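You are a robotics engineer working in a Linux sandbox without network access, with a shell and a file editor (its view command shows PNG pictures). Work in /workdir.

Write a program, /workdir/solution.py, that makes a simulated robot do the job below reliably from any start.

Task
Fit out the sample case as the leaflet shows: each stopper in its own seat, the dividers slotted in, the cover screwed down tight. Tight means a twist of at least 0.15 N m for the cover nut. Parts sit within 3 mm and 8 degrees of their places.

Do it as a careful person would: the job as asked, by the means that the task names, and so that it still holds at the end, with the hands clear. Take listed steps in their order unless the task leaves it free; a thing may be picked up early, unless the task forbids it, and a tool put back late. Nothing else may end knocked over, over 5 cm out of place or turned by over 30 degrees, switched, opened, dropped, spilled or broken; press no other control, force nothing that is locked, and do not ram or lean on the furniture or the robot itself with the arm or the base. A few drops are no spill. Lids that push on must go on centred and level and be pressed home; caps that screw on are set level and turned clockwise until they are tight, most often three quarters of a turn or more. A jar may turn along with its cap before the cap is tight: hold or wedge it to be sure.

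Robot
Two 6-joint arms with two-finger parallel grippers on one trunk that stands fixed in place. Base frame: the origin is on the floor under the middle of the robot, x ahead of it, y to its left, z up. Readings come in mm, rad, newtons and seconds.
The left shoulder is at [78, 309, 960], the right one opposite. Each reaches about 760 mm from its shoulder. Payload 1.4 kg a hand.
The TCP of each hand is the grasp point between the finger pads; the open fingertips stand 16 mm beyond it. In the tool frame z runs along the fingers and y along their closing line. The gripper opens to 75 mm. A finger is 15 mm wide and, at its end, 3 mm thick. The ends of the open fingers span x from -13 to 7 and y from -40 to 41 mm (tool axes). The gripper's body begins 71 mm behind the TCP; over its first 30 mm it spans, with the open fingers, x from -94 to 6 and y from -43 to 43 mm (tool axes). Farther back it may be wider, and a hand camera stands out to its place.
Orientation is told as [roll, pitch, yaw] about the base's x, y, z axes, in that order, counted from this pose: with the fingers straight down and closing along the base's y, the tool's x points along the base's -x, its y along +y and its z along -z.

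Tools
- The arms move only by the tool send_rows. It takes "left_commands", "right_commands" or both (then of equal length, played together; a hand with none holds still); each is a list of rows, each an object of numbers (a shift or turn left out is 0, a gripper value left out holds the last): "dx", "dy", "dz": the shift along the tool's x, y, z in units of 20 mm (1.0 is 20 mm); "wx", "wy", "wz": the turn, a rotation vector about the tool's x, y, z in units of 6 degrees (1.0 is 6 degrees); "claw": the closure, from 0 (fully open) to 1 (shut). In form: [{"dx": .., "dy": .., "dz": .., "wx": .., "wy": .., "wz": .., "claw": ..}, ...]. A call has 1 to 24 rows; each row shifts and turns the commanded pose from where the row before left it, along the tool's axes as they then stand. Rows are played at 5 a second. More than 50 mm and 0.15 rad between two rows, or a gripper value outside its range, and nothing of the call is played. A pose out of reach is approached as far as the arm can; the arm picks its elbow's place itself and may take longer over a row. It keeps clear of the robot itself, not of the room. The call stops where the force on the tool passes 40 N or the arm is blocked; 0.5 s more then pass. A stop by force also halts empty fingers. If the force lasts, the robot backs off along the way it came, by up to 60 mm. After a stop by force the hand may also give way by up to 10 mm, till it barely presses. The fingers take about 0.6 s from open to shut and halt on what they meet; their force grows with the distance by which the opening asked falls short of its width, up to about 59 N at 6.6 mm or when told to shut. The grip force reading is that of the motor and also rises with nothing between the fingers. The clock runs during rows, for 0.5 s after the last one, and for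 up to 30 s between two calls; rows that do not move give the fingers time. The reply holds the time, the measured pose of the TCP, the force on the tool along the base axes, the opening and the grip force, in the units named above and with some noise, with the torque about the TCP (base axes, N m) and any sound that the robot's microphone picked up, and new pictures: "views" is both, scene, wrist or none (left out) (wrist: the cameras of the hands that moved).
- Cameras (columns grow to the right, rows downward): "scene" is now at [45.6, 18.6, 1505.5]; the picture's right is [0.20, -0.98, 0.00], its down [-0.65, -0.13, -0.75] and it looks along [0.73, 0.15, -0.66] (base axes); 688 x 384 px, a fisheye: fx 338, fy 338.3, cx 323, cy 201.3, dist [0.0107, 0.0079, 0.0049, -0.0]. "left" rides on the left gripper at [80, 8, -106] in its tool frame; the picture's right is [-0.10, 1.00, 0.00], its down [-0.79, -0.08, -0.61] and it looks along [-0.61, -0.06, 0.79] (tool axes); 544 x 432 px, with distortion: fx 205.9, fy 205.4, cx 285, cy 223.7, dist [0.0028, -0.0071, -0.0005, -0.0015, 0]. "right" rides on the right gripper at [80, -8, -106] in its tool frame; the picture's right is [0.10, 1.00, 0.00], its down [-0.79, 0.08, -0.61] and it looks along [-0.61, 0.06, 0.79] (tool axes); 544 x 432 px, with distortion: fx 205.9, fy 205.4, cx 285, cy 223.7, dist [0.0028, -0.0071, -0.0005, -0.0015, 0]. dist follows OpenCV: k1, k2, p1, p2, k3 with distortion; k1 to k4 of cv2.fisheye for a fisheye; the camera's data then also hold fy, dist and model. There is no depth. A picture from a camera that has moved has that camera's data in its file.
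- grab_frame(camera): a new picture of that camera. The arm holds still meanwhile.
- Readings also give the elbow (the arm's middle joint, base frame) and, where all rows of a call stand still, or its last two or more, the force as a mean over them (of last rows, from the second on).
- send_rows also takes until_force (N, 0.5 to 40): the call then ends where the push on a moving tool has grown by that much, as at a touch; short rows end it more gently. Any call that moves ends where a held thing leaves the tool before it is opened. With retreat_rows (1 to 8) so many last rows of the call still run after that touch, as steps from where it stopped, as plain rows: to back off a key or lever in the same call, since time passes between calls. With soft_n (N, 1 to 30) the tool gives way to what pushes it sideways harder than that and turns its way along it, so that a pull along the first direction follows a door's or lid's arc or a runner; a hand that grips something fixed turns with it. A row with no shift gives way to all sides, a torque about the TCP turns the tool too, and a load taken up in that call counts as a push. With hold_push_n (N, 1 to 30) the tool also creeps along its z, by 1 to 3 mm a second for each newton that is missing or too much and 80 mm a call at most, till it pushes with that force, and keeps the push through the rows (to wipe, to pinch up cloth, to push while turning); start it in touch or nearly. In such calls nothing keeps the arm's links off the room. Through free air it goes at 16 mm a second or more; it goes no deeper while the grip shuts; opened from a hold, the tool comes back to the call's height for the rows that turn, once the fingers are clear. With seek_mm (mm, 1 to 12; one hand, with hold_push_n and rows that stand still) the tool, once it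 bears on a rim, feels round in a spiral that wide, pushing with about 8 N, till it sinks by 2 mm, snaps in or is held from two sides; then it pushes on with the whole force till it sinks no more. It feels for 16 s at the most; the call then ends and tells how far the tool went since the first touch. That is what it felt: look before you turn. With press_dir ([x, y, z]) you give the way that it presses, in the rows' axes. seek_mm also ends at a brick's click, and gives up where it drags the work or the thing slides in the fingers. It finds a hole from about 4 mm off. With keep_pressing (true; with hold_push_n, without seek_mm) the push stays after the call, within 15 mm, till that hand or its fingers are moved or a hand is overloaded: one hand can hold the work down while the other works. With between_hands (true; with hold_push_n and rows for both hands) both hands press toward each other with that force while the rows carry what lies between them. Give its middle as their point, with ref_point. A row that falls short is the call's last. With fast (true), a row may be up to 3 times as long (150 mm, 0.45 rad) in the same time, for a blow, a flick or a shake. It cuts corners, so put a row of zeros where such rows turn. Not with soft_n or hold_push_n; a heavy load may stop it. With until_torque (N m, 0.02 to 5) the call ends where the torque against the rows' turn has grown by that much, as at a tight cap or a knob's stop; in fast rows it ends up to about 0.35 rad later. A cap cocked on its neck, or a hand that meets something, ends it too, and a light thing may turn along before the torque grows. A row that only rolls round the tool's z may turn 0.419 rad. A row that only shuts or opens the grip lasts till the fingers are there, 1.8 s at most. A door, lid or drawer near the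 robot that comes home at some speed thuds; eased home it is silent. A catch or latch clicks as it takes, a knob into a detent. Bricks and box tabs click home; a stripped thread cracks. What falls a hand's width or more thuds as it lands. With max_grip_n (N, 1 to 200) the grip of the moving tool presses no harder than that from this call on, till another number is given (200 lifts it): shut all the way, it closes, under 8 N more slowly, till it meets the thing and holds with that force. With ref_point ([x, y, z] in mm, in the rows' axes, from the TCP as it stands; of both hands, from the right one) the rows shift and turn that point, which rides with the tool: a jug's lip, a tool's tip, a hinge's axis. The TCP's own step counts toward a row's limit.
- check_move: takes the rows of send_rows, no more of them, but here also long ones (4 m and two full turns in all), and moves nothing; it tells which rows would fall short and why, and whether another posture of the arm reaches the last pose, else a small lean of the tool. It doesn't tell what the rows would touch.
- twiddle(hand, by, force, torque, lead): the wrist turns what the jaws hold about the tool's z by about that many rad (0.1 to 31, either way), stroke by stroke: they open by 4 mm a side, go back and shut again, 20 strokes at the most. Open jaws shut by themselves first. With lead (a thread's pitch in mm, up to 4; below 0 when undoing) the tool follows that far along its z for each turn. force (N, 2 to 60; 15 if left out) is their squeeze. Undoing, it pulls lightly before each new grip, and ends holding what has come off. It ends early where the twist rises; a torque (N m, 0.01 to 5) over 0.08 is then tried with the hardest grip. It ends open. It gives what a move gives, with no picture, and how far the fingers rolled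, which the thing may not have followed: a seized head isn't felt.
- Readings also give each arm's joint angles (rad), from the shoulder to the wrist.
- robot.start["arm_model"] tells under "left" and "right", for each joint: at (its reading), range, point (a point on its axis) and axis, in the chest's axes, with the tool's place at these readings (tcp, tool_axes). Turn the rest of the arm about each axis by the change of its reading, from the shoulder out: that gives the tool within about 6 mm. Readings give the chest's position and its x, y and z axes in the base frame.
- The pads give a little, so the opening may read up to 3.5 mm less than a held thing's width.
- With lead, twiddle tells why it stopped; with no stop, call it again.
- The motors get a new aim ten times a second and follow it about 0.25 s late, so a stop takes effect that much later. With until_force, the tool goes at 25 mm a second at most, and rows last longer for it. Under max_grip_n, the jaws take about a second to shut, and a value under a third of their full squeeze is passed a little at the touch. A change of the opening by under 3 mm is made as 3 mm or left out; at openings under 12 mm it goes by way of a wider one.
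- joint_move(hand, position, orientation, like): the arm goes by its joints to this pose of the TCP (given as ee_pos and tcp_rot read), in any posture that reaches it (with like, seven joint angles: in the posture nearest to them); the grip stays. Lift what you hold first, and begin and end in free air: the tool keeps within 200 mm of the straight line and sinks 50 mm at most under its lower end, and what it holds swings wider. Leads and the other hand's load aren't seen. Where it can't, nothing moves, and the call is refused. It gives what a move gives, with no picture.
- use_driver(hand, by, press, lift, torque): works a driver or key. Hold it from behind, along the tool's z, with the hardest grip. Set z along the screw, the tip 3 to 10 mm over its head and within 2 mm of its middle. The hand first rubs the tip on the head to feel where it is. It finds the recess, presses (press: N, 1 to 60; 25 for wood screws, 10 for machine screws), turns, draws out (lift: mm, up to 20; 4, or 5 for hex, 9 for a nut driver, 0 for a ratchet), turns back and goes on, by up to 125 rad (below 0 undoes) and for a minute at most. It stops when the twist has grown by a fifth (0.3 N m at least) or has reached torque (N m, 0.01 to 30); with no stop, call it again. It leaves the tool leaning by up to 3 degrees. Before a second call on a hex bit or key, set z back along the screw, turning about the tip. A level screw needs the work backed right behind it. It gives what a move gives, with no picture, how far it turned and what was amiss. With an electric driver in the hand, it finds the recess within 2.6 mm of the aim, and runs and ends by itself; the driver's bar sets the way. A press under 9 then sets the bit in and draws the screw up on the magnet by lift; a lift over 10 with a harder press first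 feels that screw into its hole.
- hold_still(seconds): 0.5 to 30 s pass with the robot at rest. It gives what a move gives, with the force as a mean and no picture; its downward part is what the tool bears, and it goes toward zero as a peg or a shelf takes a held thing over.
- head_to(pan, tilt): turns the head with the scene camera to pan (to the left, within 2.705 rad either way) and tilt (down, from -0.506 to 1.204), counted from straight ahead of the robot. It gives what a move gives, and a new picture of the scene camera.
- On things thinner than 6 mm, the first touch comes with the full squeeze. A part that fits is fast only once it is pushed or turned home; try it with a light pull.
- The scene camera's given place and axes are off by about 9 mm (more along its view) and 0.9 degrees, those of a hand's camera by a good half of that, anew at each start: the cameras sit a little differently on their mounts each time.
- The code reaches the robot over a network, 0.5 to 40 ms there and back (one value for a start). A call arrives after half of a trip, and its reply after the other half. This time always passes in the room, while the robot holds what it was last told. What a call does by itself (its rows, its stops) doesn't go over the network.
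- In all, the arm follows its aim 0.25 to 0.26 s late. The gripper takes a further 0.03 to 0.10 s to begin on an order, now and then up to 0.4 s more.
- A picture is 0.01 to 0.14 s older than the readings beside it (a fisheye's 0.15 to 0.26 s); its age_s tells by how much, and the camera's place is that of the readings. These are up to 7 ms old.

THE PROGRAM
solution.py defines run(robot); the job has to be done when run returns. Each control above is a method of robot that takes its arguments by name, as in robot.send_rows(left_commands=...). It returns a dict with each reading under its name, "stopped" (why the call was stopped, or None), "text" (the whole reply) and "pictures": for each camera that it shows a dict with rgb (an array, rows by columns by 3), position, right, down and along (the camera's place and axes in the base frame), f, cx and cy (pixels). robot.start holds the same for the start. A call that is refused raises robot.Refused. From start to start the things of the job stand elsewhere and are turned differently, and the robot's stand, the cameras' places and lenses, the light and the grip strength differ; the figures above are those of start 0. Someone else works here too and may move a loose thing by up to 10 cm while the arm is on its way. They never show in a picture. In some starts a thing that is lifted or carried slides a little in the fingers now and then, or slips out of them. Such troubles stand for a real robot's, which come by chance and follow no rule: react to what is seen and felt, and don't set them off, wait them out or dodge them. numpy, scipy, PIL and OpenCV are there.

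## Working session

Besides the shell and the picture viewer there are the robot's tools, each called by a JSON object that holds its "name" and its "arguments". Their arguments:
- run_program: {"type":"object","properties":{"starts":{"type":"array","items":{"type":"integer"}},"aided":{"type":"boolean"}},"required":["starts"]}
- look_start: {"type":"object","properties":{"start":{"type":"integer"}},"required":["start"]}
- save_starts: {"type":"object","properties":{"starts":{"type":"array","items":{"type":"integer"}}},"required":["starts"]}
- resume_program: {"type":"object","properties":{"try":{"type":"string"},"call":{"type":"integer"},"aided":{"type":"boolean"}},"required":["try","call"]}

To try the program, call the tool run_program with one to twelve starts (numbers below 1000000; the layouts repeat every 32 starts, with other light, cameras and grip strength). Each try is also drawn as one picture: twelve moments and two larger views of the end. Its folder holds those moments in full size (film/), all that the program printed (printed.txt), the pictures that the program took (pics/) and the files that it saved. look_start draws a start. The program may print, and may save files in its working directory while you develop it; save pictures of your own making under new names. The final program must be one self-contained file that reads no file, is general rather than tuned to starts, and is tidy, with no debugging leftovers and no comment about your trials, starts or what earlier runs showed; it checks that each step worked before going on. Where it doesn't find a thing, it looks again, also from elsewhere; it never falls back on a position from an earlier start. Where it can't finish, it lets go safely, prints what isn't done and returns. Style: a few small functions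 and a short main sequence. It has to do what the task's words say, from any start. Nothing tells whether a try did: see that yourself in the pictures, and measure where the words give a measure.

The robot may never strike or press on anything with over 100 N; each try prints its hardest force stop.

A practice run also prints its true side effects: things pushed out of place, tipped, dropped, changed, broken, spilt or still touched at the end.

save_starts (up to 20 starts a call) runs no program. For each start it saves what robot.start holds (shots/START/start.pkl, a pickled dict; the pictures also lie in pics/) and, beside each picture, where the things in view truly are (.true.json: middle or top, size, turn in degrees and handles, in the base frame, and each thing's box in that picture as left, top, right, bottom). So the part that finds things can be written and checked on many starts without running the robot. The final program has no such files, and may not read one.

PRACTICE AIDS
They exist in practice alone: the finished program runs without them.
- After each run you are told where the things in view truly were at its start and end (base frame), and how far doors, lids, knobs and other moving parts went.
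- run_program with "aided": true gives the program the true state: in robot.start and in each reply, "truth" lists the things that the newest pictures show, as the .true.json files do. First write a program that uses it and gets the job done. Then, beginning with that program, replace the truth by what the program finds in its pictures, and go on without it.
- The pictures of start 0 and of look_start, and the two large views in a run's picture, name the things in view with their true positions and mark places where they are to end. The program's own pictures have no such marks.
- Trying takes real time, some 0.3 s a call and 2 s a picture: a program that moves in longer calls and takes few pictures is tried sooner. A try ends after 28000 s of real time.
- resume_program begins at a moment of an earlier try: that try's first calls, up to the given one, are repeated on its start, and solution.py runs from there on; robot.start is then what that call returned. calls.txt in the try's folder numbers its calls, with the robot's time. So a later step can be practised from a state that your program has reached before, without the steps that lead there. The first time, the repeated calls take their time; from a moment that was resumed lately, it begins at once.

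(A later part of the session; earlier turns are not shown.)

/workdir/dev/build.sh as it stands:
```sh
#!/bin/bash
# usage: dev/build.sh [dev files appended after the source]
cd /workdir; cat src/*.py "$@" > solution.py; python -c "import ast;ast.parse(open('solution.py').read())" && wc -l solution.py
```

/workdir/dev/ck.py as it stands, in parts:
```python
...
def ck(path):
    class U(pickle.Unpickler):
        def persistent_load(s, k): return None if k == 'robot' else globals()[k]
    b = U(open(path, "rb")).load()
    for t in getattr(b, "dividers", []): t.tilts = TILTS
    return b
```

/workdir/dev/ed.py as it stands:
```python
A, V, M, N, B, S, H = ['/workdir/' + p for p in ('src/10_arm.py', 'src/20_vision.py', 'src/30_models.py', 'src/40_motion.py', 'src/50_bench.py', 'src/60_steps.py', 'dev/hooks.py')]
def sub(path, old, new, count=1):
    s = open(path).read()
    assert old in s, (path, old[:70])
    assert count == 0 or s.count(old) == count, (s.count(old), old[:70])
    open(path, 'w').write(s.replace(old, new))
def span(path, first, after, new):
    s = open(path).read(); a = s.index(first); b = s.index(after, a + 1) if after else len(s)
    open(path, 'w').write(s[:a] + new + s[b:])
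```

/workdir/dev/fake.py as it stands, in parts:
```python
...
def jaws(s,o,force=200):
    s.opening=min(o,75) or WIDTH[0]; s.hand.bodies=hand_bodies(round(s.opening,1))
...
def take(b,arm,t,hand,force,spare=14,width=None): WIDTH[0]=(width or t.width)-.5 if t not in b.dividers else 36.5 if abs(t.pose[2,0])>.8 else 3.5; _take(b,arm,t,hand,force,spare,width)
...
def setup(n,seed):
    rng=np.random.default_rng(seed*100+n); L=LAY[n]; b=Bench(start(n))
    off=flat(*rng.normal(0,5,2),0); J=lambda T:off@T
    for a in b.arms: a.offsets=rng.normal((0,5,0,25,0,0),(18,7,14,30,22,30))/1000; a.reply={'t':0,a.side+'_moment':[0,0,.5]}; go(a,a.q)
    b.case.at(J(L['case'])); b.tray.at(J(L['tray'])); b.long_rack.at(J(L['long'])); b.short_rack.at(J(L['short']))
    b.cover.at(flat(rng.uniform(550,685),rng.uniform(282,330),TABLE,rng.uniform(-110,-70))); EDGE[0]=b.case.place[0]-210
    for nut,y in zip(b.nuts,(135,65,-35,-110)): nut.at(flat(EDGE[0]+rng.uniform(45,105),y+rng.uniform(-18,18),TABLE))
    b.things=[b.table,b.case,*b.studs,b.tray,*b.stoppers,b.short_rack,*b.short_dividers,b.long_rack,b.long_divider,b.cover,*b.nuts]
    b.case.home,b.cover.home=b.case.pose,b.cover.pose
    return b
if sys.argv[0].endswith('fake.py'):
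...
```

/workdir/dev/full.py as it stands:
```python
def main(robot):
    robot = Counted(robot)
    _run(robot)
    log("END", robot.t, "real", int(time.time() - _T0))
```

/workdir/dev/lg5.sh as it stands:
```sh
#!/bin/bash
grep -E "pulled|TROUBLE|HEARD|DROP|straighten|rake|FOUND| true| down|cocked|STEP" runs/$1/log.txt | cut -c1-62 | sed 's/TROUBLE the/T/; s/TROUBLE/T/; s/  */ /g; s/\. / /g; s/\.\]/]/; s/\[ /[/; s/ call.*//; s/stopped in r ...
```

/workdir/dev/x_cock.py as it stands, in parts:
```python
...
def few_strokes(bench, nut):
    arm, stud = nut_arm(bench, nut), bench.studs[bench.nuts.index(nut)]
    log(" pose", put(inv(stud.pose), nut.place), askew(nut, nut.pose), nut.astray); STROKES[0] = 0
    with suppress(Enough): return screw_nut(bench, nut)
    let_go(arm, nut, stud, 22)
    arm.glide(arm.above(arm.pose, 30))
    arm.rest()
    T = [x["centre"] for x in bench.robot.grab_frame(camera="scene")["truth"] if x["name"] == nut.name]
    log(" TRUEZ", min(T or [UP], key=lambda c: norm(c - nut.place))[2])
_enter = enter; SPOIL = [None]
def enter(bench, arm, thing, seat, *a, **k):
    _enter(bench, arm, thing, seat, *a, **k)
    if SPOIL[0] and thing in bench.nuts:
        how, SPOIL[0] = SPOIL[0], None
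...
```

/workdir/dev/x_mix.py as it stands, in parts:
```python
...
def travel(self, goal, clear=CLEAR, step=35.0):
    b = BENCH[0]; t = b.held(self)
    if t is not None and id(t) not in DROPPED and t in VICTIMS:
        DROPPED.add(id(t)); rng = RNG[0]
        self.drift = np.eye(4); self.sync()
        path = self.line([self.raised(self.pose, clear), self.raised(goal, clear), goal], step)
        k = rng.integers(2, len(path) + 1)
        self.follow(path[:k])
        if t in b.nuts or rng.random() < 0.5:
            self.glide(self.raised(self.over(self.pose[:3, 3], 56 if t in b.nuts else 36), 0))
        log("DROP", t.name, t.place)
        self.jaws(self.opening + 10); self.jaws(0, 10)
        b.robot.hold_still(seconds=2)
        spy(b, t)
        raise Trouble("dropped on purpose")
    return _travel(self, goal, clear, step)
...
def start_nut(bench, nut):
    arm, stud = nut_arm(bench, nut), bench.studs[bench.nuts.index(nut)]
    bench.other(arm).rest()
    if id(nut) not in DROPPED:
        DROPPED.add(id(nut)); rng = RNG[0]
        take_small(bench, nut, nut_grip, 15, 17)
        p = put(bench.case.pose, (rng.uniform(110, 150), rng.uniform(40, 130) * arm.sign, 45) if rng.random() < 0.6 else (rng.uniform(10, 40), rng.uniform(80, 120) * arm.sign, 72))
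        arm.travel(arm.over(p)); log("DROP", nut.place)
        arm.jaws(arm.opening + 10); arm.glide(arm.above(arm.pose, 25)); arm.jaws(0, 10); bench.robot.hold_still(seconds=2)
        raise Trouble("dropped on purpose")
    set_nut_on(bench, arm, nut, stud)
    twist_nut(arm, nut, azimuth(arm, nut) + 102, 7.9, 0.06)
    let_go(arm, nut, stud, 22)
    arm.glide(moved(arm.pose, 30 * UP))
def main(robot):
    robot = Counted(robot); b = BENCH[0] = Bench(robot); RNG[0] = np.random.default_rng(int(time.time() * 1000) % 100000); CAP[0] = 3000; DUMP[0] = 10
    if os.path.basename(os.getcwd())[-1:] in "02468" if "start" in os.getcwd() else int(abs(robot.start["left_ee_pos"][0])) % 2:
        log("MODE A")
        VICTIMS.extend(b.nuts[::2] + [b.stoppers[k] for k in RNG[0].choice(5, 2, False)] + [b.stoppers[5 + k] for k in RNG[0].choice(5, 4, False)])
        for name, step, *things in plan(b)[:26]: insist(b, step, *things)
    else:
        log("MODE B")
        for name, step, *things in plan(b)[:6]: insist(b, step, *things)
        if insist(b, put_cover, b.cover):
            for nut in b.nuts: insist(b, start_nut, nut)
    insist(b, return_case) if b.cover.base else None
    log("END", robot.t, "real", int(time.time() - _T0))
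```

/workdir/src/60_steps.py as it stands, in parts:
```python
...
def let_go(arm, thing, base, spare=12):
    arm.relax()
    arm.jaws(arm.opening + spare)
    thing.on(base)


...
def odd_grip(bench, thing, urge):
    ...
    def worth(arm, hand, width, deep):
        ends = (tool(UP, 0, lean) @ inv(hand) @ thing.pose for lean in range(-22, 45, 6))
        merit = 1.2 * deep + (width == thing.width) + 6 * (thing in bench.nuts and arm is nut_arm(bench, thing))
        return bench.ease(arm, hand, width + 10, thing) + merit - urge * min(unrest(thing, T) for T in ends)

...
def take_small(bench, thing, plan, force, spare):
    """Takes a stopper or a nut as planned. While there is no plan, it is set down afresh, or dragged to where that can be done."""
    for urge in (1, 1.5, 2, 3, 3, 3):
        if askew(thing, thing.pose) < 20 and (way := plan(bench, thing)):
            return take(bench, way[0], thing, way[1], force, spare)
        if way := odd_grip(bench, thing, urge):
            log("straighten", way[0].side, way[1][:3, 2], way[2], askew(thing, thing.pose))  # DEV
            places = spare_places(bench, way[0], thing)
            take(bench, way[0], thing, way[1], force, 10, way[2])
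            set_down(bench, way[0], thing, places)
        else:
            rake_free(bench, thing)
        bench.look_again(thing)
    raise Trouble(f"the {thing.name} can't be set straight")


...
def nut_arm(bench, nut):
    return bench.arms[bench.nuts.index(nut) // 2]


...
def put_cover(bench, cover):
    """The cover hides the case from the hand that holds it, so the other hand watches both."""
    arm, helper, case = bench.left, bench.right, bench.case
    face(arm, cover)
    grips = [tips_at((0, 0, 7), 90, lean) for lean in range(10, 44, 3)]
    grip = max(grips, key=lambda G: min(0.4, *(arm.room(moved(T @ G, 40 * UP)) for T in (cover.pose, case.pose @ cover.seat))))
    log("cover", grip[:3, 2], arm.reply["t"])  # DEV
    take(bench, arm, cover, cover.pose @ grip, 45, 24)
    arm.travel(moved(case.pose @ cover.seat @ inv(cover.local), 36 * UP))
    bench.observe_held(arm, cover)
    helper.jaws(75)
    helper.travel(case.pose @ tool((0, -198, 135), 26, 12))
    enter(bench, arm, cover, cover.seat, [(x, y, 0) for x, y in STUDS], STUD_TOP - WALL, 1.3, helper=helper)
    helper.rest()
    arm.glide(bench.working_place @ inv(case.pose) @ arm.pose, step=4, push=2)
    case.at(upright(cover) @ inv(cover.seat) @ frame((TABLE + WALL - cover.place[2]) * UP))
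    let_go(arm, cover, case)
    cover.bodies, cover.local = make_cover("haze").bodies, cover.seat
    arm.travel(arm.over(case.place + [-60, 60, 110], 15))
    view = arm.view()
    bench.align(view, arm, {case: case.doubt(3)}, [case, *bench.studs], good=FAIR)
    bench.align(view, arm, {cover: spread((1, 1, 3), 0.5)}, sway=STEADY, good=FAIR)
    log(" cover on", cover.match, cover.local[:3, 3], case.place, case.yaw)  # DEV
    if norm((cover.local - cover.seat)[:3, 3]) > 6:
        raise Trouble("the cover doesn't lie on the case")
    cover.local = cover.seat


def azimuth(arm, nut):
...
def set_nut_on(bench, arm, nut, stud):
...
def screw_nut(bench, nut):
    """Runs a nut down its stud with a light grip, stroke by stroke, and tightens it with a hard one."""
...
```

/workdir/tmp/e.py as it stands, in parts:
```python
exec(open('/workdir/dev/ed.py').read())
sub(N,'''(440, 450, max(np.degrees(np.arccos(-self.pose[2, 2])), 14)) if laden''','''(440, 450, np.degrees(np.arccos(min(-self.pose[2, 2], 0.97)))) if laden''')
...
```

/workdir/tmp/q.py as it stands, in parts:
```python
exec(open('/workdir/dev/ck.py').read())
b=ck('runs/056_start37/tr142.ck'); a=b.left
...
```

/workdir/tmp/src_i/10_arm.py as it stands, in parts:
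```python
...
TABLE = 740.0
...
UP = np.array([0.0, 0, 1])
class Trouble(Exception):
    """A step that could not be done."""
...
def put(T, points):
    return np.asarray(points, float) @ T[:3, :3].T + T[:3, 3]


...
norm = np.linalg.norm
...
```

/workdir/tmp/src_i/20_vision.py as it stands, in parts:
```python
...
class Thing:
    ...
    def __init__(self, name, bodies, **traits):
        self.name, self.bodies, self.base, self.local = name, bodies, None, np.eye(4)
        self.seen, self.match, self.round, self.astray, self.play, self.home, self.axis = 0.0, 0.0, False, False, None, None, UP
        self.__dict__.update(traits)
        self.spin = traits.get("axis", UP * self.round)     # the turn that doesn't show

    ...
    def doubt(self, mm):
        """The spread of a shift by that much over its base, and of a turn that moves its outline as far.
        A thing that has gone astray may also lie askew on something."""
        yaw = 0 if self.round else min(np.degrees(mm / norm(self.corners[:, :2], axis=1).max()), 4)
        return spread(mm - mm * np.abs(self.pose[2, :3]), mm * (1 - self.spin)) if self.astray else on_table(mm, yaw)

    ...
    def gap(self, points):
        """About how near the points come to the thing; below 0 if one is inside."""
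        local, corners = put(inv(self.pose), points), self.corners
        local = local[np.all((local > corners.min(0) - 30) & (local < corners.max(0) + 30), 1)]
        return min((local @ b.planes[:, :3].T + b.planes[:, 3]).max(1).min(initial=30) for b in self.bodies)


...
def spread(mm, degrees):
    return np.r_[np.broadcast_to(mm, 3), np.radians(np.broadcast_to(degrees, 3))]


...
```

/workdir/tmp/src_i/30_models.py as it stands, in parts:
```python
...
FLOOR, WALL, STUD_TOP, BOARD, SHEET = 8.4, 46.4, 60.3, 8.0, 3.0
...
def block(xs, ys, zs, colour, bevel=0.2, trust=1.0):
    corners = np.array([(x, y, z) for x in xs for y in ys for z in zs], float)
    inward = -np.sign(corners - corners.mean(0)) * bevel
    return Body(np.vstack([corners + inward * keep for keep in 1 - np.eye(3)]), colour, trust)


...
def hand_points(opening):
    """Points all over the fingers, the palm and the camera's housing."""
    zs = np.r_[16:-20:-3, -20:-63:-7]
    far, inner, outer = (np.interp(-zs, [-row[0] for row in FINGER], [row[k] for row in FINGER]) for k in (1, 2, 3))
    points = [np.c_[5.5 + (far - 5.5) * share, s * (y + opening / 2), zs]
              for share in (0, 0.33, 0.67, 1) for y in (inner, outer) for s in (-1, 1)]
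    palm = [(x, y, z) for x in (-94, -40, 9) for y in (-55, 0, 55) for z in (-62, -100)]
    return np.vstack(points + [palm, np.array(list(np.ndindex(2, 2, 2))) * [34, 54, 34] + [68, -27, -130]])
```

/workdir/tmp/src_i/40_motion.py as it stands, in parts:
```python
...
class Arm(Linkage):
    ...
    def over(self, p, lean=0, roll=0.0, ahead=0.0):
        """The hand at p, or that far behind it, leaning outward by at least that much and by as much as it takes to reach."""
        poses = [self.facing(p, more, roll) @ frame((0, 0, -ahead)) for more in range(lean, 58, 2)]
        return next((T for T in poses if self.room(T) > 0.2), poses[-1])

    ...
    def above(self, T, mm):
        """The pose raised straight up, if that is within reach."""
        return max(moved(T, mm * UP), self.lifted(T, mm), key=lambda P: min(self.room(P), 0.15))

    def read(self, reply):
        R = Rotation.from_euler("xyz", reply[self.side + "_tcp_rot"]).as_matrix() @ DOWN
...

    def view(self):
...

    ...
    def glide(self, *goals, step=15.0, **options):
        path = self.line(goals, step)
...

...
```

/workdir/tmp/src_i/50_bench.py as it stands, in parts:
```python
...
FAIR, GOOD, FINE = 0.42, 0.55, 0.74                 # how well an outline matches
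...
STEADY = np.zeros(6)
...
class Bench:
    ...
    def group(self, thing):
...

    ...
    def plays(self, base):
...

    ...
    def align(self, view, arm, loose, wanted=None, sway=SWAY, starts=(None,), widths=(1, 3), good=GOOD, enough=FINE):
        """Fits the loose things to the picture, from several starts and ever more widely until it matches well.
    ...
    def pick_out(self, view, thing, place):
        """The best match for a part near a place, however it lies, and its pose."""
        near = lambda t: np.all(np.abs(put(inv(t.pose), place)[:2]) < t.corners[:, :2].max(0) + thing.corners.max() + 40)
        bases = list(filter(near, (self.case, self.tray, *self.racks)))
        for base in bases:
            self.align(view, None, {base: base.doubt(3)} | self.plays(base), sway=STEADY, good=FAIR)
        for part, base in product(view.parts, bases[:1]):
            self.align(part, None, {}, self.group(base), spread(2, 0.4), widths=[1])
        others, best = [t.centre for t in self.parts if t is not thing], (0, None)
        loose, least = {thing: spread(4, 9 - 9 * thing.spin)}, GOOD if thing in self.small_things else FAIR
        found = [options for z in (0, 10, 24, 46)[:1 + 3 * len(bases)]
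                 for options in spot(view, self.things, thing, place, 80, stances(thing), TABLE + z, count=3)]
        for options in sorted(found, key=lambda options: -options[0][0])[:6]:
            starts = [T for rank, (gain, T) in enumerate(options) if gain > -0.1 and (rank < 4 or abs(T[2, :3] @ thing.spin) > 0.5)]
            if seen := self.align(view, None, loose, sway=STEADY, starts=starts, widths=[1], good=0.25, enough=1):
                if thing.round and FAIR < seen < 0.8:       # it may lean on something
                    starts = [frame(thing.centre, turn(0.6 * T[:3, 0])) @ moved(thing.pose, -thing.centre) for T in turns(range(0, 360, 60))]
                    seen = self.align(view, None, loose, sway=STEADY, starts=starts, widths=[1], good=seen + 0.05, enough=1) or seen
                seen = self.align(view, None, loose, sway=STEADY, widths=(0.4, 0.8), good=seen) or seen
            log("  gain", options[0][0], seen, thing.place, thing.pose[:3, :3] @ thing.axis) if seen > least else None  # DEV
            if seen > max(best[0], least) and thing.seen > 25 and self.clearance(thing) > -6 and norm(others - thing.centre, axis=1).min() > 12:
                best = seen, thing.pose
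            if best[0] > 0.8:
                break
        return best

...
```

View /workdir/tmp/a.png

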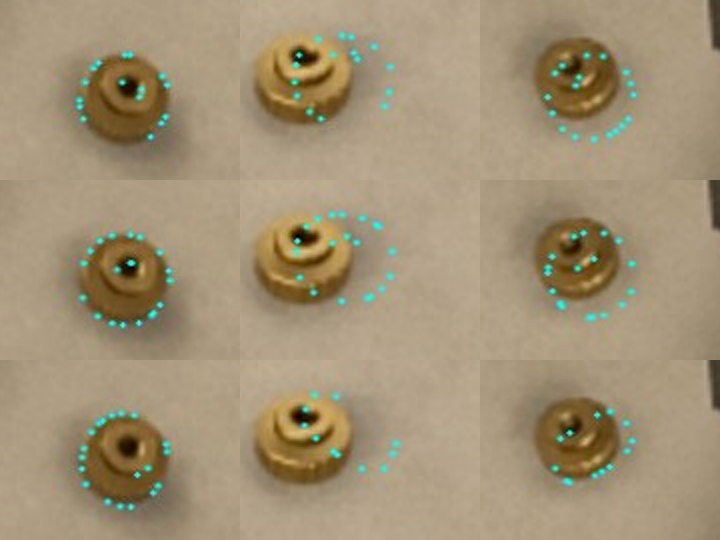

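```bash
cd /workdir && export OMP_NUM_THREADS=1 && cp -r src tmp/src_j && python - <<'E'
exec(open('dev/ed.py').read())
sub(B, """        for base in bases:
            self.align(view, None, {base: base.doubt(3)} | self.plays(base), sway=STEADY, good=FAIR)
        for part, base in product(view.parts, bases[:1]):
            self.align(part, None, {}, self.group(base), spread(2, 0.4), widths=[1])
""", """        landmarks = bases or [min(self.case, self.tray, key=lambda t: norm(t.place - place))]
        for base in landmarks:
            self.align(view, None, {base: base.doubt(3)} | self.plays(base), sway=STEADY, good=FAIR)
        for part in view.parts:
            self.align(part, None, {}, self.group(landmarks[0]), spread(2, 0.4), enough=0.65)
""")
sub(B, "                if thing.round and FAIR < seen < 0.8:       # it may lean on something\n",
 """                propped = any(t.gap(put(thing.pose, thing.corners) + 9 * UP) < 3 for t in self.things[1:] if t is not thing)
                if thing.round and propped and FAIR < seen < 0.8:
""")
sub(B, "good=seen + 0.05, enough=1) or seen", "good=seen + 0.07, enough=1) or seen")
sub(M, "    return np.vstack(points + [palm, np.array(list(np.ndindex(2, 2, 2))) * [34, 54, 34] + [68, -27, -130]])",
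 "    housing = list(product((68, 85, 102), range(-27, 28, 9), (-130, -118, -107, -96)))\n    return np.vstack(points + [palm, housing])")
sub(S, """        raise Trouble("the cover doesn't lie on the case")
    cover.local = cover.seat
""", """        raise Trouble("the cover doesn't lie on the case")
    cover.local = cover.seat
    case.bodies.append(block((-72, 72), (-152, 152), (FLOOR, WALL - 1), "haze", trust=0))       # closed, it counts as solid
""")
sub(V, "        self.name, self.bodies, self.base, self.local = name, bodies, None, np.eye(4)\n", "        self.name, self.bodies, self.base, self.local, self.failed_grips = name, bodies, None, np.eye(4), []\n")
sub(S, """        merit = 1.2 * deep + (width == thing.width) + 6 * (thing in bench.nuts and arm is nut_arm(bench, thing))
""", """        merit = 1.2 * deep + (width == thing.width) + 2 * (thing in bench.nuts and arm is nut_arm(bench, thing))
        merit -= 6 * sum(hand[:3, 2] @ failed[:3, 2] > 0.9 for failed in thing.failed_grips)
""")
sub(S, """            take(bench, way[0], thing, way[1], force, 10, way[2])
""", """            thing.failed_grips.append(way[1])
            take(bench, way[0], thing, way[1], force, 10, way[2])
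            thing.failed_grips.clear()
""")
sub('dev/ck.py', "    return b", "    for t in b.things: t.failed_grips = []\n    return b")
# experiment: real screw_nut with two strokes, low carry
s=open('dev/x_mix.py').read()
s=s.replace("arm.travel(arm.over(p)); log","arm.travel(arm.over(p), TABLE + 90); log")
a=s.index("    set_nut_on(bench"); c=s.index("def main")
s=s[:a]+'''    STROKES[0] = 0
    with suppress(Enough): return screw_nut(bench, nut)
    let_go(arm, nut, stud, 22)
    arm.glide(arm.above(arm.pose, 30))
class Enough(Exception): pass
_twist = twist_nut; STROKES = [0]
def twist_nut(*a):
    STROKES[0] += 1
    if STROKES[0] >= 2: raise Enough
    return _twist(*a)
'''+s[c:]
s=s.replace("self.jaws(self.opening + 10); self.jaws(0, 10)","self.jaws(self.opening + 10); self.glide(self.above(self.pose, 30)); self.jaws(0, 10)").replace("if t in b.nuts or rng.random() < 0.5:","if t.round and rng.random() < 0.5:")
open('dev/x_mix.py','w').write(s)
E
dev/build.sh dev/hooks.py dev/full.py; (timeout 570 python dev/fake.py 7 $(seq 0 15) > tmp/o2.txt 2>&1 &); timeout 570 python dev/fake.py 7 $(seq 16 31) > tmp/o1.txt 2>&1; cat tmp/o1.txt tmp/o2.txt | cut -c1-150 | tr '\n' ' '
```

```text
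2248 solution.py
16  17  18  19  20  21  22  23  24  25  26  27  28  29  30  31  0  1  2  3  4  5  6  7  8  9  10  11  12  13  14  15  
```

```bash
cd /workdir && export OMP_NUM_THREADS=1 && python - <<'E'
exec(open('dev/ed.py').read())
sub(B, "+ 9 * UP) < 3 for", "+ 7 * UP) < 4 for")
E
dev/build.sh dev/hooks.py dev/full.py; (timeout 400 python dev/odd.py 5 stopper 50 > tmp/o2.txt 2>&1 &); timeout 400 python dev/odd.py 5 nut 35 2>&1 | tail -4 | cut -c1-170; tail -4 tmp/o2.txt | cut -c1-170; dev/build.sh dev/hooks.py dev/x_mix.py
```

```text
2248 solution.py
16 ok cover nu right 6 0.10 (536,-12,0 a90) (542,-30,0 a90) (538,-53,0 a90) (539,-78,0 a90) (543,-108,0 a90) (432,-513,0 a90) (520,-527,0 a0)
18 ok cover nu left 4 0.12 (470,-328,8 a180) (496,-536,0 a90) (400,-192,0 a90) (447,-195,0 a0) (427,73,49 a0)
30 ok cover nu left 4 0.08 (551,-132,0 a180) (506,-529,0 a90) (403,-207,0 a90) (399,-484,0 a0) (422,73,49 a0)
mean 1.8 [ 4 11 13  4  2  0  1]
4 ok long win  4 0.23 (415,-291,0 a90) (457,-415,8 a0) (458,-417,8 a0) (462,-416,8 a0) (458,-399,8 a0)
14 FAIL wood-top  1 0.07 (506,124,8 a90) (533,135,0 a90) reach [553. 148. 786.] reach [553. 148. 786.]
mean 0.8 [28 10  7  4  1]
2308 solution.py
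```

{"name": "run_program", "arguments": {"starts": [2,5,11,17,26,29], "aided": true}}

```text
start 2: the program ran to its end; ended at 2073 s after 1522 calls; force stops 0; side effects: none; picture: runs/059_start2/film.png
truly, at the start (base frame, mm): sample case middle [587.0, -11.0, 770.0], turned -84.0 degrees; long wine cork middle [487.0, -426.0, 760.0], turned -93.0 degrees; natural wine cork middle [496.0, -273.0, 760.0], turned -93.0 degrees; fat sparkling cork middle [485.0, -477.0, 763.0], turned -93.0 degrees; dark granule cork middle [493.0, -324.0, 759.0], turned -93.0 degrees; short wine cork middle [490.0, -375.0, 759.0], turned -93.0 degrees; plastic-top stopper middle [562.0, -379.0, 764.0], turned -93.0 degrees; wood-top stopper middle [556.0, -481.0, 765.0], turned -93.0 degrees; jar bung middle [568.0, -277.0, 760.0], turned -93.0 degrees; metal-top stopper middle [565.0, -328.0, 764.0], turned -93.0 degrees; tapered flask cork middle [559.0, -430.0, 764.0], turned -93.0 degrees; long divider middle [730.0, -31.0, 766.0], turned -79.0 degrees; short divider middle [651.0, -339.0, 766.0], turned -83.0 degrees; short divider middle [686.0, -335.0, 766.0], turned -83.0 degrees; short divider middle [722.0, -331.0, 766.0], turned -83.0 degrees; short divider middle [758.0, -326.0, 766.0], turned -83.0 degrees
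truly, at the end (base frame, mm): sample case middle [448.0, -1.0, 770.0], turned -90.0 degrees; long wine cork middle [413.0, 120.0, 761.0], turned -90.0 degrees; natural wine cork middle [414.0, 58.0, 760.0], turned -90.0 degrees; fat sparkling cork middle [413.0, 0.0, 763.0], turned -90.0 degrees; dark granule cork middle [414.0, -62.0, 760.0], turned -91.0 degrees; short wine cork middle [414.0, -121.0, 759.0], turned -90.0 degrees; plastic-top stopper middle [483.0, 119.0, 764.0], turned -60.0 degrees; wood-top stopper middle [483.0, 60.0, 766.0], turned -139.0 degrees; jar bung middle [483.0, -1.0, 762.0], turned 126.0 degrees; metal-top stopper middle [484.0, -61.0, 766.0], turned -6.0 degrees; tapered flask cork middle [483.0, -120.0, 765.0], turned -103.0 degrees; long divider middle [730.0, -31.0, 766.0], turned -79.0 degrees; short divider middle [668.0, -335.0, 766.0], turned -89.0 degrees; short divider middle [704.0, -334.0, 766.0], turned -89.0 degrees; short divider middle [740.0, -333.0, 766.0], turned -89.0 degrees; short divider middle [775.0, -332.0, 766.0], turned -89.0 degrees
Trouble: the cover nut isn't where it was.
Trouble: dropped on purpose.
The cover nut has fallen out of the fingers.
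Trouble: dropped on purpose.
The cover nut has fallen out of the fingers.
Trouble: dropped on purpose.
The fat sparkling cork has fallen out of the fingers.
Trouble: dropped on purpose.
The dark granule cork has fallen out of the fingers.
Trouble: dropped on purpose.
The wood-top stopper has fallen out of the fingers.
Trouble: the fingers don't get down to the wood-top stopper.
Trouble: the fingers don't get down to the wood-top stopper.
Trouble: dropped on purpose.
The jar bung has fallen out of the fingers.
Trouble: dropped on purpose.
The metal-top stopper has fallen out of the fingers.
Trouble: the fingers don't get down to the metal-top stopper.
Trouble: the fingers didn't get the metal-top stopper.
Trouble: dropped on purpose.
The tapered flask cork has fallen out of the fingers.

start 5: the program ran to its end; ended at 1167 s after 844 calls; force stops 0; side effects: none; picture: runs/059_start5/film.png
truly, at the start (base frame, mm): sample case middle [601.0, 17.0, 770.0], turned -88.0 degrees; long wine cork middle [480.0, -358.0, 760.0], turned -94.0 degrees; natural wine cork middle [491.0, -206.0, 760.0], turned -94.0 degrees; fat sparkling cork middle [476.0, -409.0, 763.0], turned -94.0 degrees; dark granule cork middle [487.0, -257.0, 759.0], turned -94.0 degrees; short wine cork middle [484.0, -308.0, 759.0], turned -94.0 degrees; plastic-top stopper middle [555.0, -313.0, 764.0], turned -94.0 degrees; wood-top stopper middle [548.0, -415.0, 765.0], turned -94.0 degrees; jar bung middle [563.0, -211.0, 760.0], turned -94.0 degrees; metal-top stopper middle [559.0, -262.0, 764.0], turned -94.0 degrees; tapered flask cork middle [552.0, -364.0, 764.0], turned -94.0 degrees; long divider middle [740.0, 25.0, 766.0], turned -98.0 degrees;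 short divider middle [670.0, -311.0, 766.0], turned -57.0 degrees; short divider middle [701.0, -291.0, 766.0], turned -57.0 degrees; short divider middle [731.0, -272.0, 766.0], turned -57.0 degrees; short divider middle [761.0, -252.0, 766.0], turned -57.0 degrees
truly, at the end (base frame, mm): sample case middle [573.0, 17.0, 770.0], turned -89.0 degrees; long wine cork middle [480.0, -358.0, 760.0], turned -94.0 degrees; natural wine cork middle [491.0, -206.0, 760.0], turned -94.0 degrees; fat sparkling cork middle [476.0, -409.0, 763.0], turned -94.0 degrees; dark granule cork middle [487.0, -257.0, 759.0], turned -94.0 degrees; short wine cork middle [484.0, -308.0, 759.0], turned -94.0 degrees; plastic-top stopper middle [555.0, -313.0, 764.0], turned -94.0 degrees; wood-top stopper middle [548.0, -415.0, 765.0], turned -94.0 degrees; jar bung middle [563.0, -211.0, 760.0], turned -94.0 degrees; metal-top stopper middle [559.0, -262.0, 764.0], turned -94.0 degrees; tapered flask cork middle [552.0, -364.0, 764.0], turned -94.0 degrees; long divider middle [740.0, 25.0, 766.0], turned -98.0 degrees; short divider middle [670.0, -311.0, 766.0], turned -57.0 degrees; short divider middle [701.0, -291.0, 766.0], turned -57.0 degrees; short divider middle [731.0, -272.0, 766.0], turned -57.0 degrees; short divider middle [761.0, -252.0, 766.0], turned -57.0 degrees
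Trouble: dropped on purpose.
The cover nut has fallen out of the fingers.
Trouble: dropped on purpose.
The cover nut has fallen out of the fingers.
Trouble: dropped on purpose.
The cover nut has fallen out of the fingers.
Trouble: dropped on purpose.
The cover nut has fallen out of the fingers.

start 11: the program ran to its end; ended at 1310 s after 940 calls; force stops 0; side effects: none; picture: runs/059_start11/film.png
truly, at the start (base frame, mm): sample case middle [597.0, -14.0, 770.0], turned -92.0 degrees; long wine cork middle [463.0, -380.0, 760.0], turned -94.0 degrees; natural wine cork middle [473.0, -227.0, 760.0], turned -94.0 degrees; fat sparkling cork middle [460.0, -431.0, 763.0], turned -94.0 degrees; dark granule cork middle [470.0, -278.0, 759.0], turned -94.0 degrees; short wine cork middle [467.0, -329.0, 759.0], turned -94.0 degrees; plastic-top stopper middle [539.0, -333.0, 764.0], turned -94.0 degrees; wood-top stopper middle [532.0, -435.0, 765.0], turned -94.0 degrees; jar bung middle [545.0, -232.0, 760.0], turned -94.0 degrees; metal-top stopper middle [542.0, -283.0, 764.0], turned -94.0 degrees; tapered flask cork middle [535.0, -384.0, 764.0], turned -94.0 degrees; long divider middle [740.0, 32.0, 766.0], turned -88.0 degrees; short divider middle [638.0, -309.0, 766.0], turned -116.0 degrees; short divider middle [670.0, -325.0, 766.0], turned -116.0 degrees; short divider middle [702.0, -341.0, 766.0], turned -116.0 degrees; short divider middle [735.0, -356.0, 766.0], turned -116.0 degrees
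truly, at the end (base frame, mm): sample case middle [573.0, -9.0, 770.0], turned -93.0 degrees; long wine cork middle [463.0, -380.0, 760.0], turned -94.0 degrees; natural wine cork middle [473.0, -227.0, 760.0], turned -94.0 degrees; fat sparkling cork middle [460.0, -431.0, 763.0], turned -94.0 degrees; dark granule cork middle [470.0, -278.0, 759.0], turned -94.0 degrees; short wine cork middle [467.0, -329.0, 759.0], turned -94.0 degrees; plastic-top stopper middle [539.0, -333.0, 764.0], turned -94.0 degrees; wood-top stopper middle [532.0, -435.0, 765.0], turned -94.0 degrees; jar bung middle [545.0, -232.0, 760.0], turned -94.0 degrees; metal-top stopper middle [542.0, -283.0, 764.0], turned -94.0 degrees; tapered flask cork middle [535.0, -384.0, 764.0], turned -94.0 degrees; long divider middle [740.0, 32.0, 766.0], turned -88.0 degrees; short divider middle [638.0, -309.0, 766.0], turned -116.0 degrees; short divider middle [670.0, -325.0, 766.0], turned -116.0 degrees; short divider middle [702.0, -341.0, 766.0], turned -116.0 degrees; short divider middle [735.0, -356.0, 766.0], turned -116.0 degrees
Trouble: the left arm was stopped: stopped in row 10 (left hand): the held thing left the tool; the commanded pose is now the measured one.
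The cover nut has fallen out of the fingers.
Trouble: the left arm was stopped: stopped in row 5 (left hand): the held thing left the tool; the commanded pose is now the measured one.
The cover nut has fallen out of the fingers.
Trouble: dropped on purpose.
The cover nut has fallen out of the fingers.
Trouble: dropped on purpose.
The cover nut has fallen out of the fingers.
Trouble: dropped on purpose.
The cover nut has fallen out of the fingers.
Trouble: the nut isn't level on its stud.

start 17: the program ran to its end; ended at 1739 s after 1204 calls; force stops 0; side effects: none; picture: runs/059_start17/film.png
truly, at the start (base frame, mm): sample case middle [609.0, -7.0, 770.0], turned -91.0 degrees; long wine cork middle [467.0, -425.0, 760.0], turned -95.0 degrees; natural wine cork middle [480.0, -272.0, 760.0], turned -95.0 degrees; fat sparkling cork middle [463.0, -476.0, 763.0], turned -95.0 degrees; dark granule cork middle [476.0, -323.0, 759.0], turned -95.0 degrees; short wine cork middle [472.0, -374.0, 759.0], turned -95.0 degrees; plastic-top stopper middle [543.0, -380.0, 764.0], turned -95.0 degrees; wood-top stopper middle [535.0, -482.0, 765.0], turned -95.0 degrees; jar bung middle [552.0, -278.0, 760.0], turned -95.0 degrees; metal-top stopper middle [548.0, -329.0, 764.0], turned -95.0 degrees; tapered flask cork middle [539.0, -431.0, 764.0], turned -95.0 degrees; long divider middle [732.0, 43.0, 766.0], turned -97.0 degrees; short divider middle [665.0, -343.0, 766.0], turned -64.0 degrees; short divider middle [697.0, -328.0, 766.0], turned -64.0 degrees; short divider middle [729.0, -312.0, 766.0], turned -64.0 degrees; short divider middle [762.0, -296.0, 766.0], turned -64.0 degrees
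truly, at the end (base frame, mm): sample case middle [593.0, -9.0, 770.0], turned -92.0 degrees; long wine cork middle [468.0, -425.0, 761.0], turned -95.0 degrees; natural wine cork middle [481.0, -272.0, 760.0], turned -95.0 degrees; fat sparkling cork middle [463.0, -476.0, 763.0], turned -95.0 degrees; dark granule cork middle [476.0, -323.0, 759.0], turned -95.0 degrees; short wine cork middle [472.0, -374.0, 759.0], turned -95.0 degrees; plastic-top stopper middle [544.0, -380.0, 764.0], turned -95.0 degrees; wood-top stopper middle [535.0, -482.0, 765.0], turned -95.0 degrees; jar bung middle [553.0, -279.0, 760.0], turned -95.0 degrees; metal-top stopper middle [548.0, -329.0, 764.0], turned -95.0 degrees; tapered flask cork middle [539.0, -431.0, 764.0], turned -95.0 degrees; long divider middle [732.0, 43.0, 766.0], turned -97.0 degrees; short divider middle [665.0, -343.0, 766.0], turned -64.0 degrees; short divider middle [697.0, -328.0, 766.0], turned -64.0 degrees; short divider middle [729.0, -312.0, 766.0], turned -64.0 degrees; short divider middle [762.0, -296.0, 766.0], turned -64.0 degrees
Trouble: dropped on purpose.
The cover nut has fallen out of the fingers.
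Trouble: dropped on purpose.
The cover nut has fallen out of the fingers.
Trouble: the fingers didn't get the cover nut.
Trouble: the fingers don't get down to the cover nut.
Trouble: the fingers don't get down to the cover nut.
Trouble: the fingers don't get down to the cover nut.
Trouble: the fingers didn't get the cover nut.
Trouble: dropped on purpose.
The cover nut has fallen out of the fingers.
Trouble: dropped on purpose.
The cover nut has fallen out of the fingers.

start 26: the program ran to its end; ended at 1604 s after 1172 calls; force stops 0; side effects: none; picture: runs/059_start26/film.png
truly, at the start (base frame, mm): sample case middle [603.0, 9.0, 770.0], turned -89.0 degrees; long wine cork middle [472.0, -414.0, 760.0], turned -90.0 degrees; natural wine cork middle [473.0, -261.0, 760.0], turned -90.0 degrees; fat sparkling cork middle [472.0, -465.0, 763.0], turned -90.0 degrees; dark granule cork middle [472.0, -312.0, 759.0], turned -90.0 degrees; short wine cork middle [472.0, -363.0, 759.0], turned -90.0 degrees; plastic-top stopper middle [544.0, -363.0, 764.0], turned -90.0 degrees; wood-top stopper middle [544.0, -465.0, 765.0], turned -90.0 degrees; jar bung middle [545.0, -261.0, 760.0], turned -90.0 degrees; metal-top stopper middle [544.0, -312.0, 764.0], turned -90.0 degrees; tapered flask cork middle [544.0, -414.0, 764.0], turned -90.0 degrees; long divider middle [748.0, -54.0, 766.0], turned -100.0 degrees; short divider middle [668.0, -314.0, 766.0], turned -96.0 degrees; short divider middle [703.0, -318.0, 766.0], turned -96.0 degrees; short divider middle [739.0, -322.0, 766.0], turned -96.0 degrees; short divider middle [775.0, -326.0, 766.0], turned -96.0 degrees
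truly, at the end (base frame, mm): sample case middle [435.0, -6.0, 770.0], turned -88.0 degrees; long wine cork middle [396.0, 114.0, 761.0], turned 89.0 degrees; natural wine cork middle [397.0, 54.0, 760.0], turned -88.0 degrees; fat sparkling cork middle [400.0, -7.0, 763.0], turned -88.0 degrees; dark granule cork middle [401.0, -66.0, 760.0], turned -88.0 degrees; short wine cork middle [403.0, -129.0, 759.0], turned 92.0 degrees; plastic-top stopper middle [466.0, 115.0, 764.0], turned -55.0 degrees; wood-top stopper middle [468.0, 56.0, 765.0], turned -27.0 degrees; jar bung middle [470.0, -4.0, 760.0], turned -88.0 degrees; metal-top stopper middle [473.0, -65.0, 765.0], turned -34.0 degrees; tapered flask cork middle [474.0, -124.0, 765.0], turned -54.0 degrees; long divider middle [748.0, -54.0, 766.0], turned -100.0 degrees; short divider middle [668.0, -314.0, 766.0], turned -96.0 degrees; short divider middle [703.0, -318.0, 766.0], turned -96.0 degrees; short divider middle [739.0, -322.0, 766.0], turned -96.0 degrees; short divider middle [775.0, -326.0, 766.0], turned -96.0 degrees
Trouble: dropped on purpose.
The cover nut has fallen out of the fingers.
Trouble: dropped on purpose.
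The cover nut has fallen out of the fingers.
Trouble: dropped on purpose.
The long wine cork has fallen out of the fingers.
Trouble: dropped on purpose.
The fat sparkling cork has fallen out of the fingers.
Trouble: dropped on purpose.
The plastic-top stopper has fallen out of the fingers.
Trouble: dropped on purpose.
The wood-top stopper has fallen out of the fingers.
Trouble: dropped on purpose.
The metal-top stopper has fallen out of the fingers.
Trouble: the fingers didn't get the metal-top stopper.
Trouble: dropped on purpose.
The tapered flask cork has fallen out of the fingers.

start 29: the program ran to its end; ended at 2368 s after 1680 calls; force stops 0; side effects: none; picture: runs/059_start29/film.png
truly, at the start (base frame, mm): sample case middle [587.0, -11.0, 770.0], turned -90.0 degrees; long wine cork middle [459.0, -409.0, 760.0], turned -84.0 degrees; natural wine cork middle [444.0, -257.0, 760.0], turned -84.0 degrees; fat sparkling cork middle [464.0, -460.0, 763.0], turned -84.0 degrees; dark granule cork middle [449.0, -307.0, 759.0], turned -84.0 degrees; short wine cork middle [454.0, -358.0, 759.0], turned -84.0 degrees; plastic-top stopper middle [526.0, -351.0, 764.0], turned -84.0 degrees; wood-top stopper middle [536.0, -453.0, 765.0], turned -84.0 degrees; jar bung middle [516.0, -250.0, 760.0], turned -84.0 degrees; metal-top stopper middle [521.0, -300.0, 764.0], turned -84.0 degrees; tapered flask cork middle [531.0, -402.0, 764.0], turned -84.0 degrees; long divider middle [750.0, -16.0, 766.0], turned -85.0 degrees; short divider middle [644.0, -293.0, 766.0], turned -90.0 degrees; short divider middle [680.0, -293.0, 766.0], turned -90.0 degrees; short divider middle [716.0, -293.0, 766.0], turned -90.0 degrees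; short divider middle [752.0, -293.0, 766.0], turned -90.0 degrees
truly, at the end (base frame, mm): sample case middle [571.0, -7.0, 770.0], turned -91.0 degrees; long wine cork middle [458.0, -408.0, 761.0], turned -83.0 degrees; natural wine cork middle [444.0, -256.0, 760.0], turned -84.0 degrees; fat sparkling cork middle [464.0, -459.0, 763.0], turned -84.0 degrees; dark granule cork middle [449.0, -307.0, 759.0], turned -84.0 degrees; short wine cork middle [454.0, -357.0, 759.0], turned -84.0 degrees; plastic-top stopper middle [526.0, -351.0, 764.0], turned -84.0 degrees; wood-top stopper middle [537.0, -454.0, 765.0], turned -84.0 degrees; jar bung middle [516.0, -249.0, 760.0], turned -84.0 degrees; metal-top stopper middle [521.0, -300.0, 764.0], turned -84.0 degrees; tapered flask cork middle [531.0, -397.0, 764.0], turned -85.0 degrees; long divider middle [750.0, -16.0, 766.0], turned -85.0 degrees; short divider middle [644.0, -293.0, 766.0], turned -90.0 degrees; short divider middle [680.0, -293.0, 766.0], turned -90.0 degrees; short divider middle [716.0, -293.0, 766.0], turned -90.0 degrees; short divider middle [752.0, -293.0, 766.0], turned -90.0 degrees
Trouble: dropped on purpose.
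The cover nut has fallen out of the fingers.
Trouble: dropped on purpose.
The cover nut has fallen out of the fingers.
Trouble: dropped on purpose.
The cover nut has fallen out of the fingers.
Trouble: the nut isn't level on its stud.
Trouble: dropped on purpose.
The cover nut has fallen out of the fingers.
Trouble: the nut isn't level on its stud.
Trouble: the nut isn't level on its stud.
Trouble: the right arm was stopped: stopped in row 12 (right hand): the held thing left the tool; the commanded pose is now the measured one.
The cover nut has fallen out of the fingers.
Trouble: the nut isn't level on its stud.
Trouble: the nut isn't level on its stud.
Trouble: the nut isn't level on its stud.
Trouble: the right arm was stopped: stopped in row 9 (right hand): the held thing left the tool; the commanded pose is now the measured one.
```

```bash
cd /workdir && awk '/STEP start_nut/{n++} n>=3' runs/059_start29/log.txt | grep -vE "^ +(m |nudge|poise|hints|gain|bare|again|spot)" | awk '{a[NR]=$0} END{for(i=1;i<=NR;i++){ if (a[i] !~ /fit/ || a[i+1] ~ /TROUBLE/ || a[i+2] ~ /TROUBLE/) print a[i]}}' | sed 's/TROUBLE the/T/; s/  */ /g; s/\. / /g; s/\.\]/]/; s/\[ /[/; s/ call.*//; s/fit cover nut//; s/\([0-9][0-9]\)\.[0-9][0-9]/\1/g' | grep -vE "gripped|pulled|nut right|true" | cut -c1-48 | awk '{printf "%s%s", $0, ($1=="T" ? "\n" : "|")}' | cut -c1-700
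```

```text
STEP start_nut cover nut 721| [208]  0.83 n=31|DROP [460 107 799]|TROUBLE dropped on purpose 754| FOUND [461 110 795] 0.82|straighten right [0.35 0.4 -0.85] 25 0.82| shut [-3.64 -0.19 -1.17]| down [0.48 -0 -0.87] 1.95 110| FOUND [396 -547 746] 0.69| entered -3.54| seated [-0.01 0.21 1.72]| level 0.85 0.42 [0.06 0.18 11]| t101:0.02| [256]  0.28 n=42| [257]  0.25 n=42|T nut isn't level on its stud 950
 FOUND [489 -160 800] 48|straighten right [0.01 -0.05 -1 ] 25 48| down [0.41 0.49 -0.77] 86 102| FOUND [406 -549 753] 88|straighten right [0.39 0.48 -0.79] 25 88| down [0.69 0 -0.72] 7.53 38| FOUND [382 -508 746] 0.74| entered -4.33| seated [-1.24 -0.17 0.04]| level 0.91 1.23 [-1.24 0.09 10.8 ]| t101:0.04|STEP start_nut cover nut 1168| [330]  0.95 n=35|DROP [448 107 797]|TROUBLE dropped on purpose 1191| FOUND [446 112 795] 1.60|straighten right [0.55 0.39 -0.74] 25 1.60| shut [-3.73 1.41 -0.44]| down [0.69 -0 -0.72] 0.19 110| FOUND [402 -546 746] 3.05| entered -3.37| seated [-0.16 -0.08 1.6 ]| level 0.89 0.36 [-0.16 -0.19 11.8 ]| t101:0.03| [377]  0.21 n=36| [378]  0.38 n=40|T nut isn't leve
 FOUND [384 -152 802] 90|straighten right [0.17 -0.59 -0.79] 25 90| down [0.69 0 -0.72] 9.31 102| FOUND [405 -550 746] 1.68| entered -3.79| seated [-1.9 -0.3 0.27]| level 0.91 0.60 [-2 -0.2 10]| t102:0.04| [423]  0.13 n=38| [424]  0.34 n=41|T nut isn't level on its stud 1531
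 FOUND [389 -171 802] 90|straighten right [0.12 -0.01 -0.99] 25 90| down [-0.07 -0.12 -0.99] 89 102| FOUND [407 -544 753] 89|straighten right [0.29 0.54 -0.79] 25 89| down [0.69 -0 -0.72] 8.44 38| FOUND [477 -557 746] 1.63| HEARD 1689 stopped in row 12 (right hand): the | WHY stopped in row 12 (right hand): the held th|T right arm was stopped: stopped in row 12 (righ
 FOUND [495 -439 755] 17|straighten right [0.02 -0.45 -0.89] 25 17| down [0.69 0 -0.72] 1.83 78| FOUND [408 -548 746] 1.22| entered -3.25| seated [-0.32 0.3 0.63]| level 0.88 0.71 [-0.41 0.32 10]| t102:0.02| [553]  0.27 n=36| [554]  0.31 n=36|T nut isn't level on its stud 1858
 FOUND [375 -160 799] 36|straighten right [0.14 -0.45 -0.88] 25 36| down [0.14 0 -0.99] 1.04 102| FOUND [405 -551 746] 2.23| entered -3.11| seated [-0.14 0.99 1.21]| level 0.88 0.78 [-0.57 -0.81 11]| t101:0.08| [632]  0.28 n=40| [633]  0.22 n=41|T nut isn't level on its stud 2029
 FOUND [375 -163 800] 49|straighten right [0.14 -0.28 -0.95] 25 49| down [0.53 -0 -0.85] 0.59 102| FOUND [406 -548 746] 1.37| entered -2.93| seated [-0.15 0.61 1.75]| level 0.87 0.60 [-0.63 0.32 11]| t102:0.00| [681]  0.22 n=38| [682]  0.16 n=37|T nut isn't level on its stud 2160
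 FOUND [383 -156 802] 90|straighten right [-0.01 -0.54 -0.84] 25 90| down [0.33 0.39 -0.86] 87 102| FOUND [406 -549 753] 87|straighten right [0.37 0.49 -0.79] 25 87| down [0.69 -0 -0.72] 7.10 38| HEARD 2336 stopped in row 9 (right hand): the h| WHY stopped in row 9 (right hand): the held thi|T right arm was stopped: stopped in row 9 (right
STEP return_case 2336|case [458 -7.53 740 ] 0.74 left [0.59 0 -0.81] [|case [472 -6.58 740 ] 1.60 left [0.59 0 -0.81] [|case [535 -11 740 ] -0.56 left [0.5 0 -0.87] [53|case [564 -12 740 ] -0.67 left [0.5 0 -0.87] [56|END 2368 real 2821|
```

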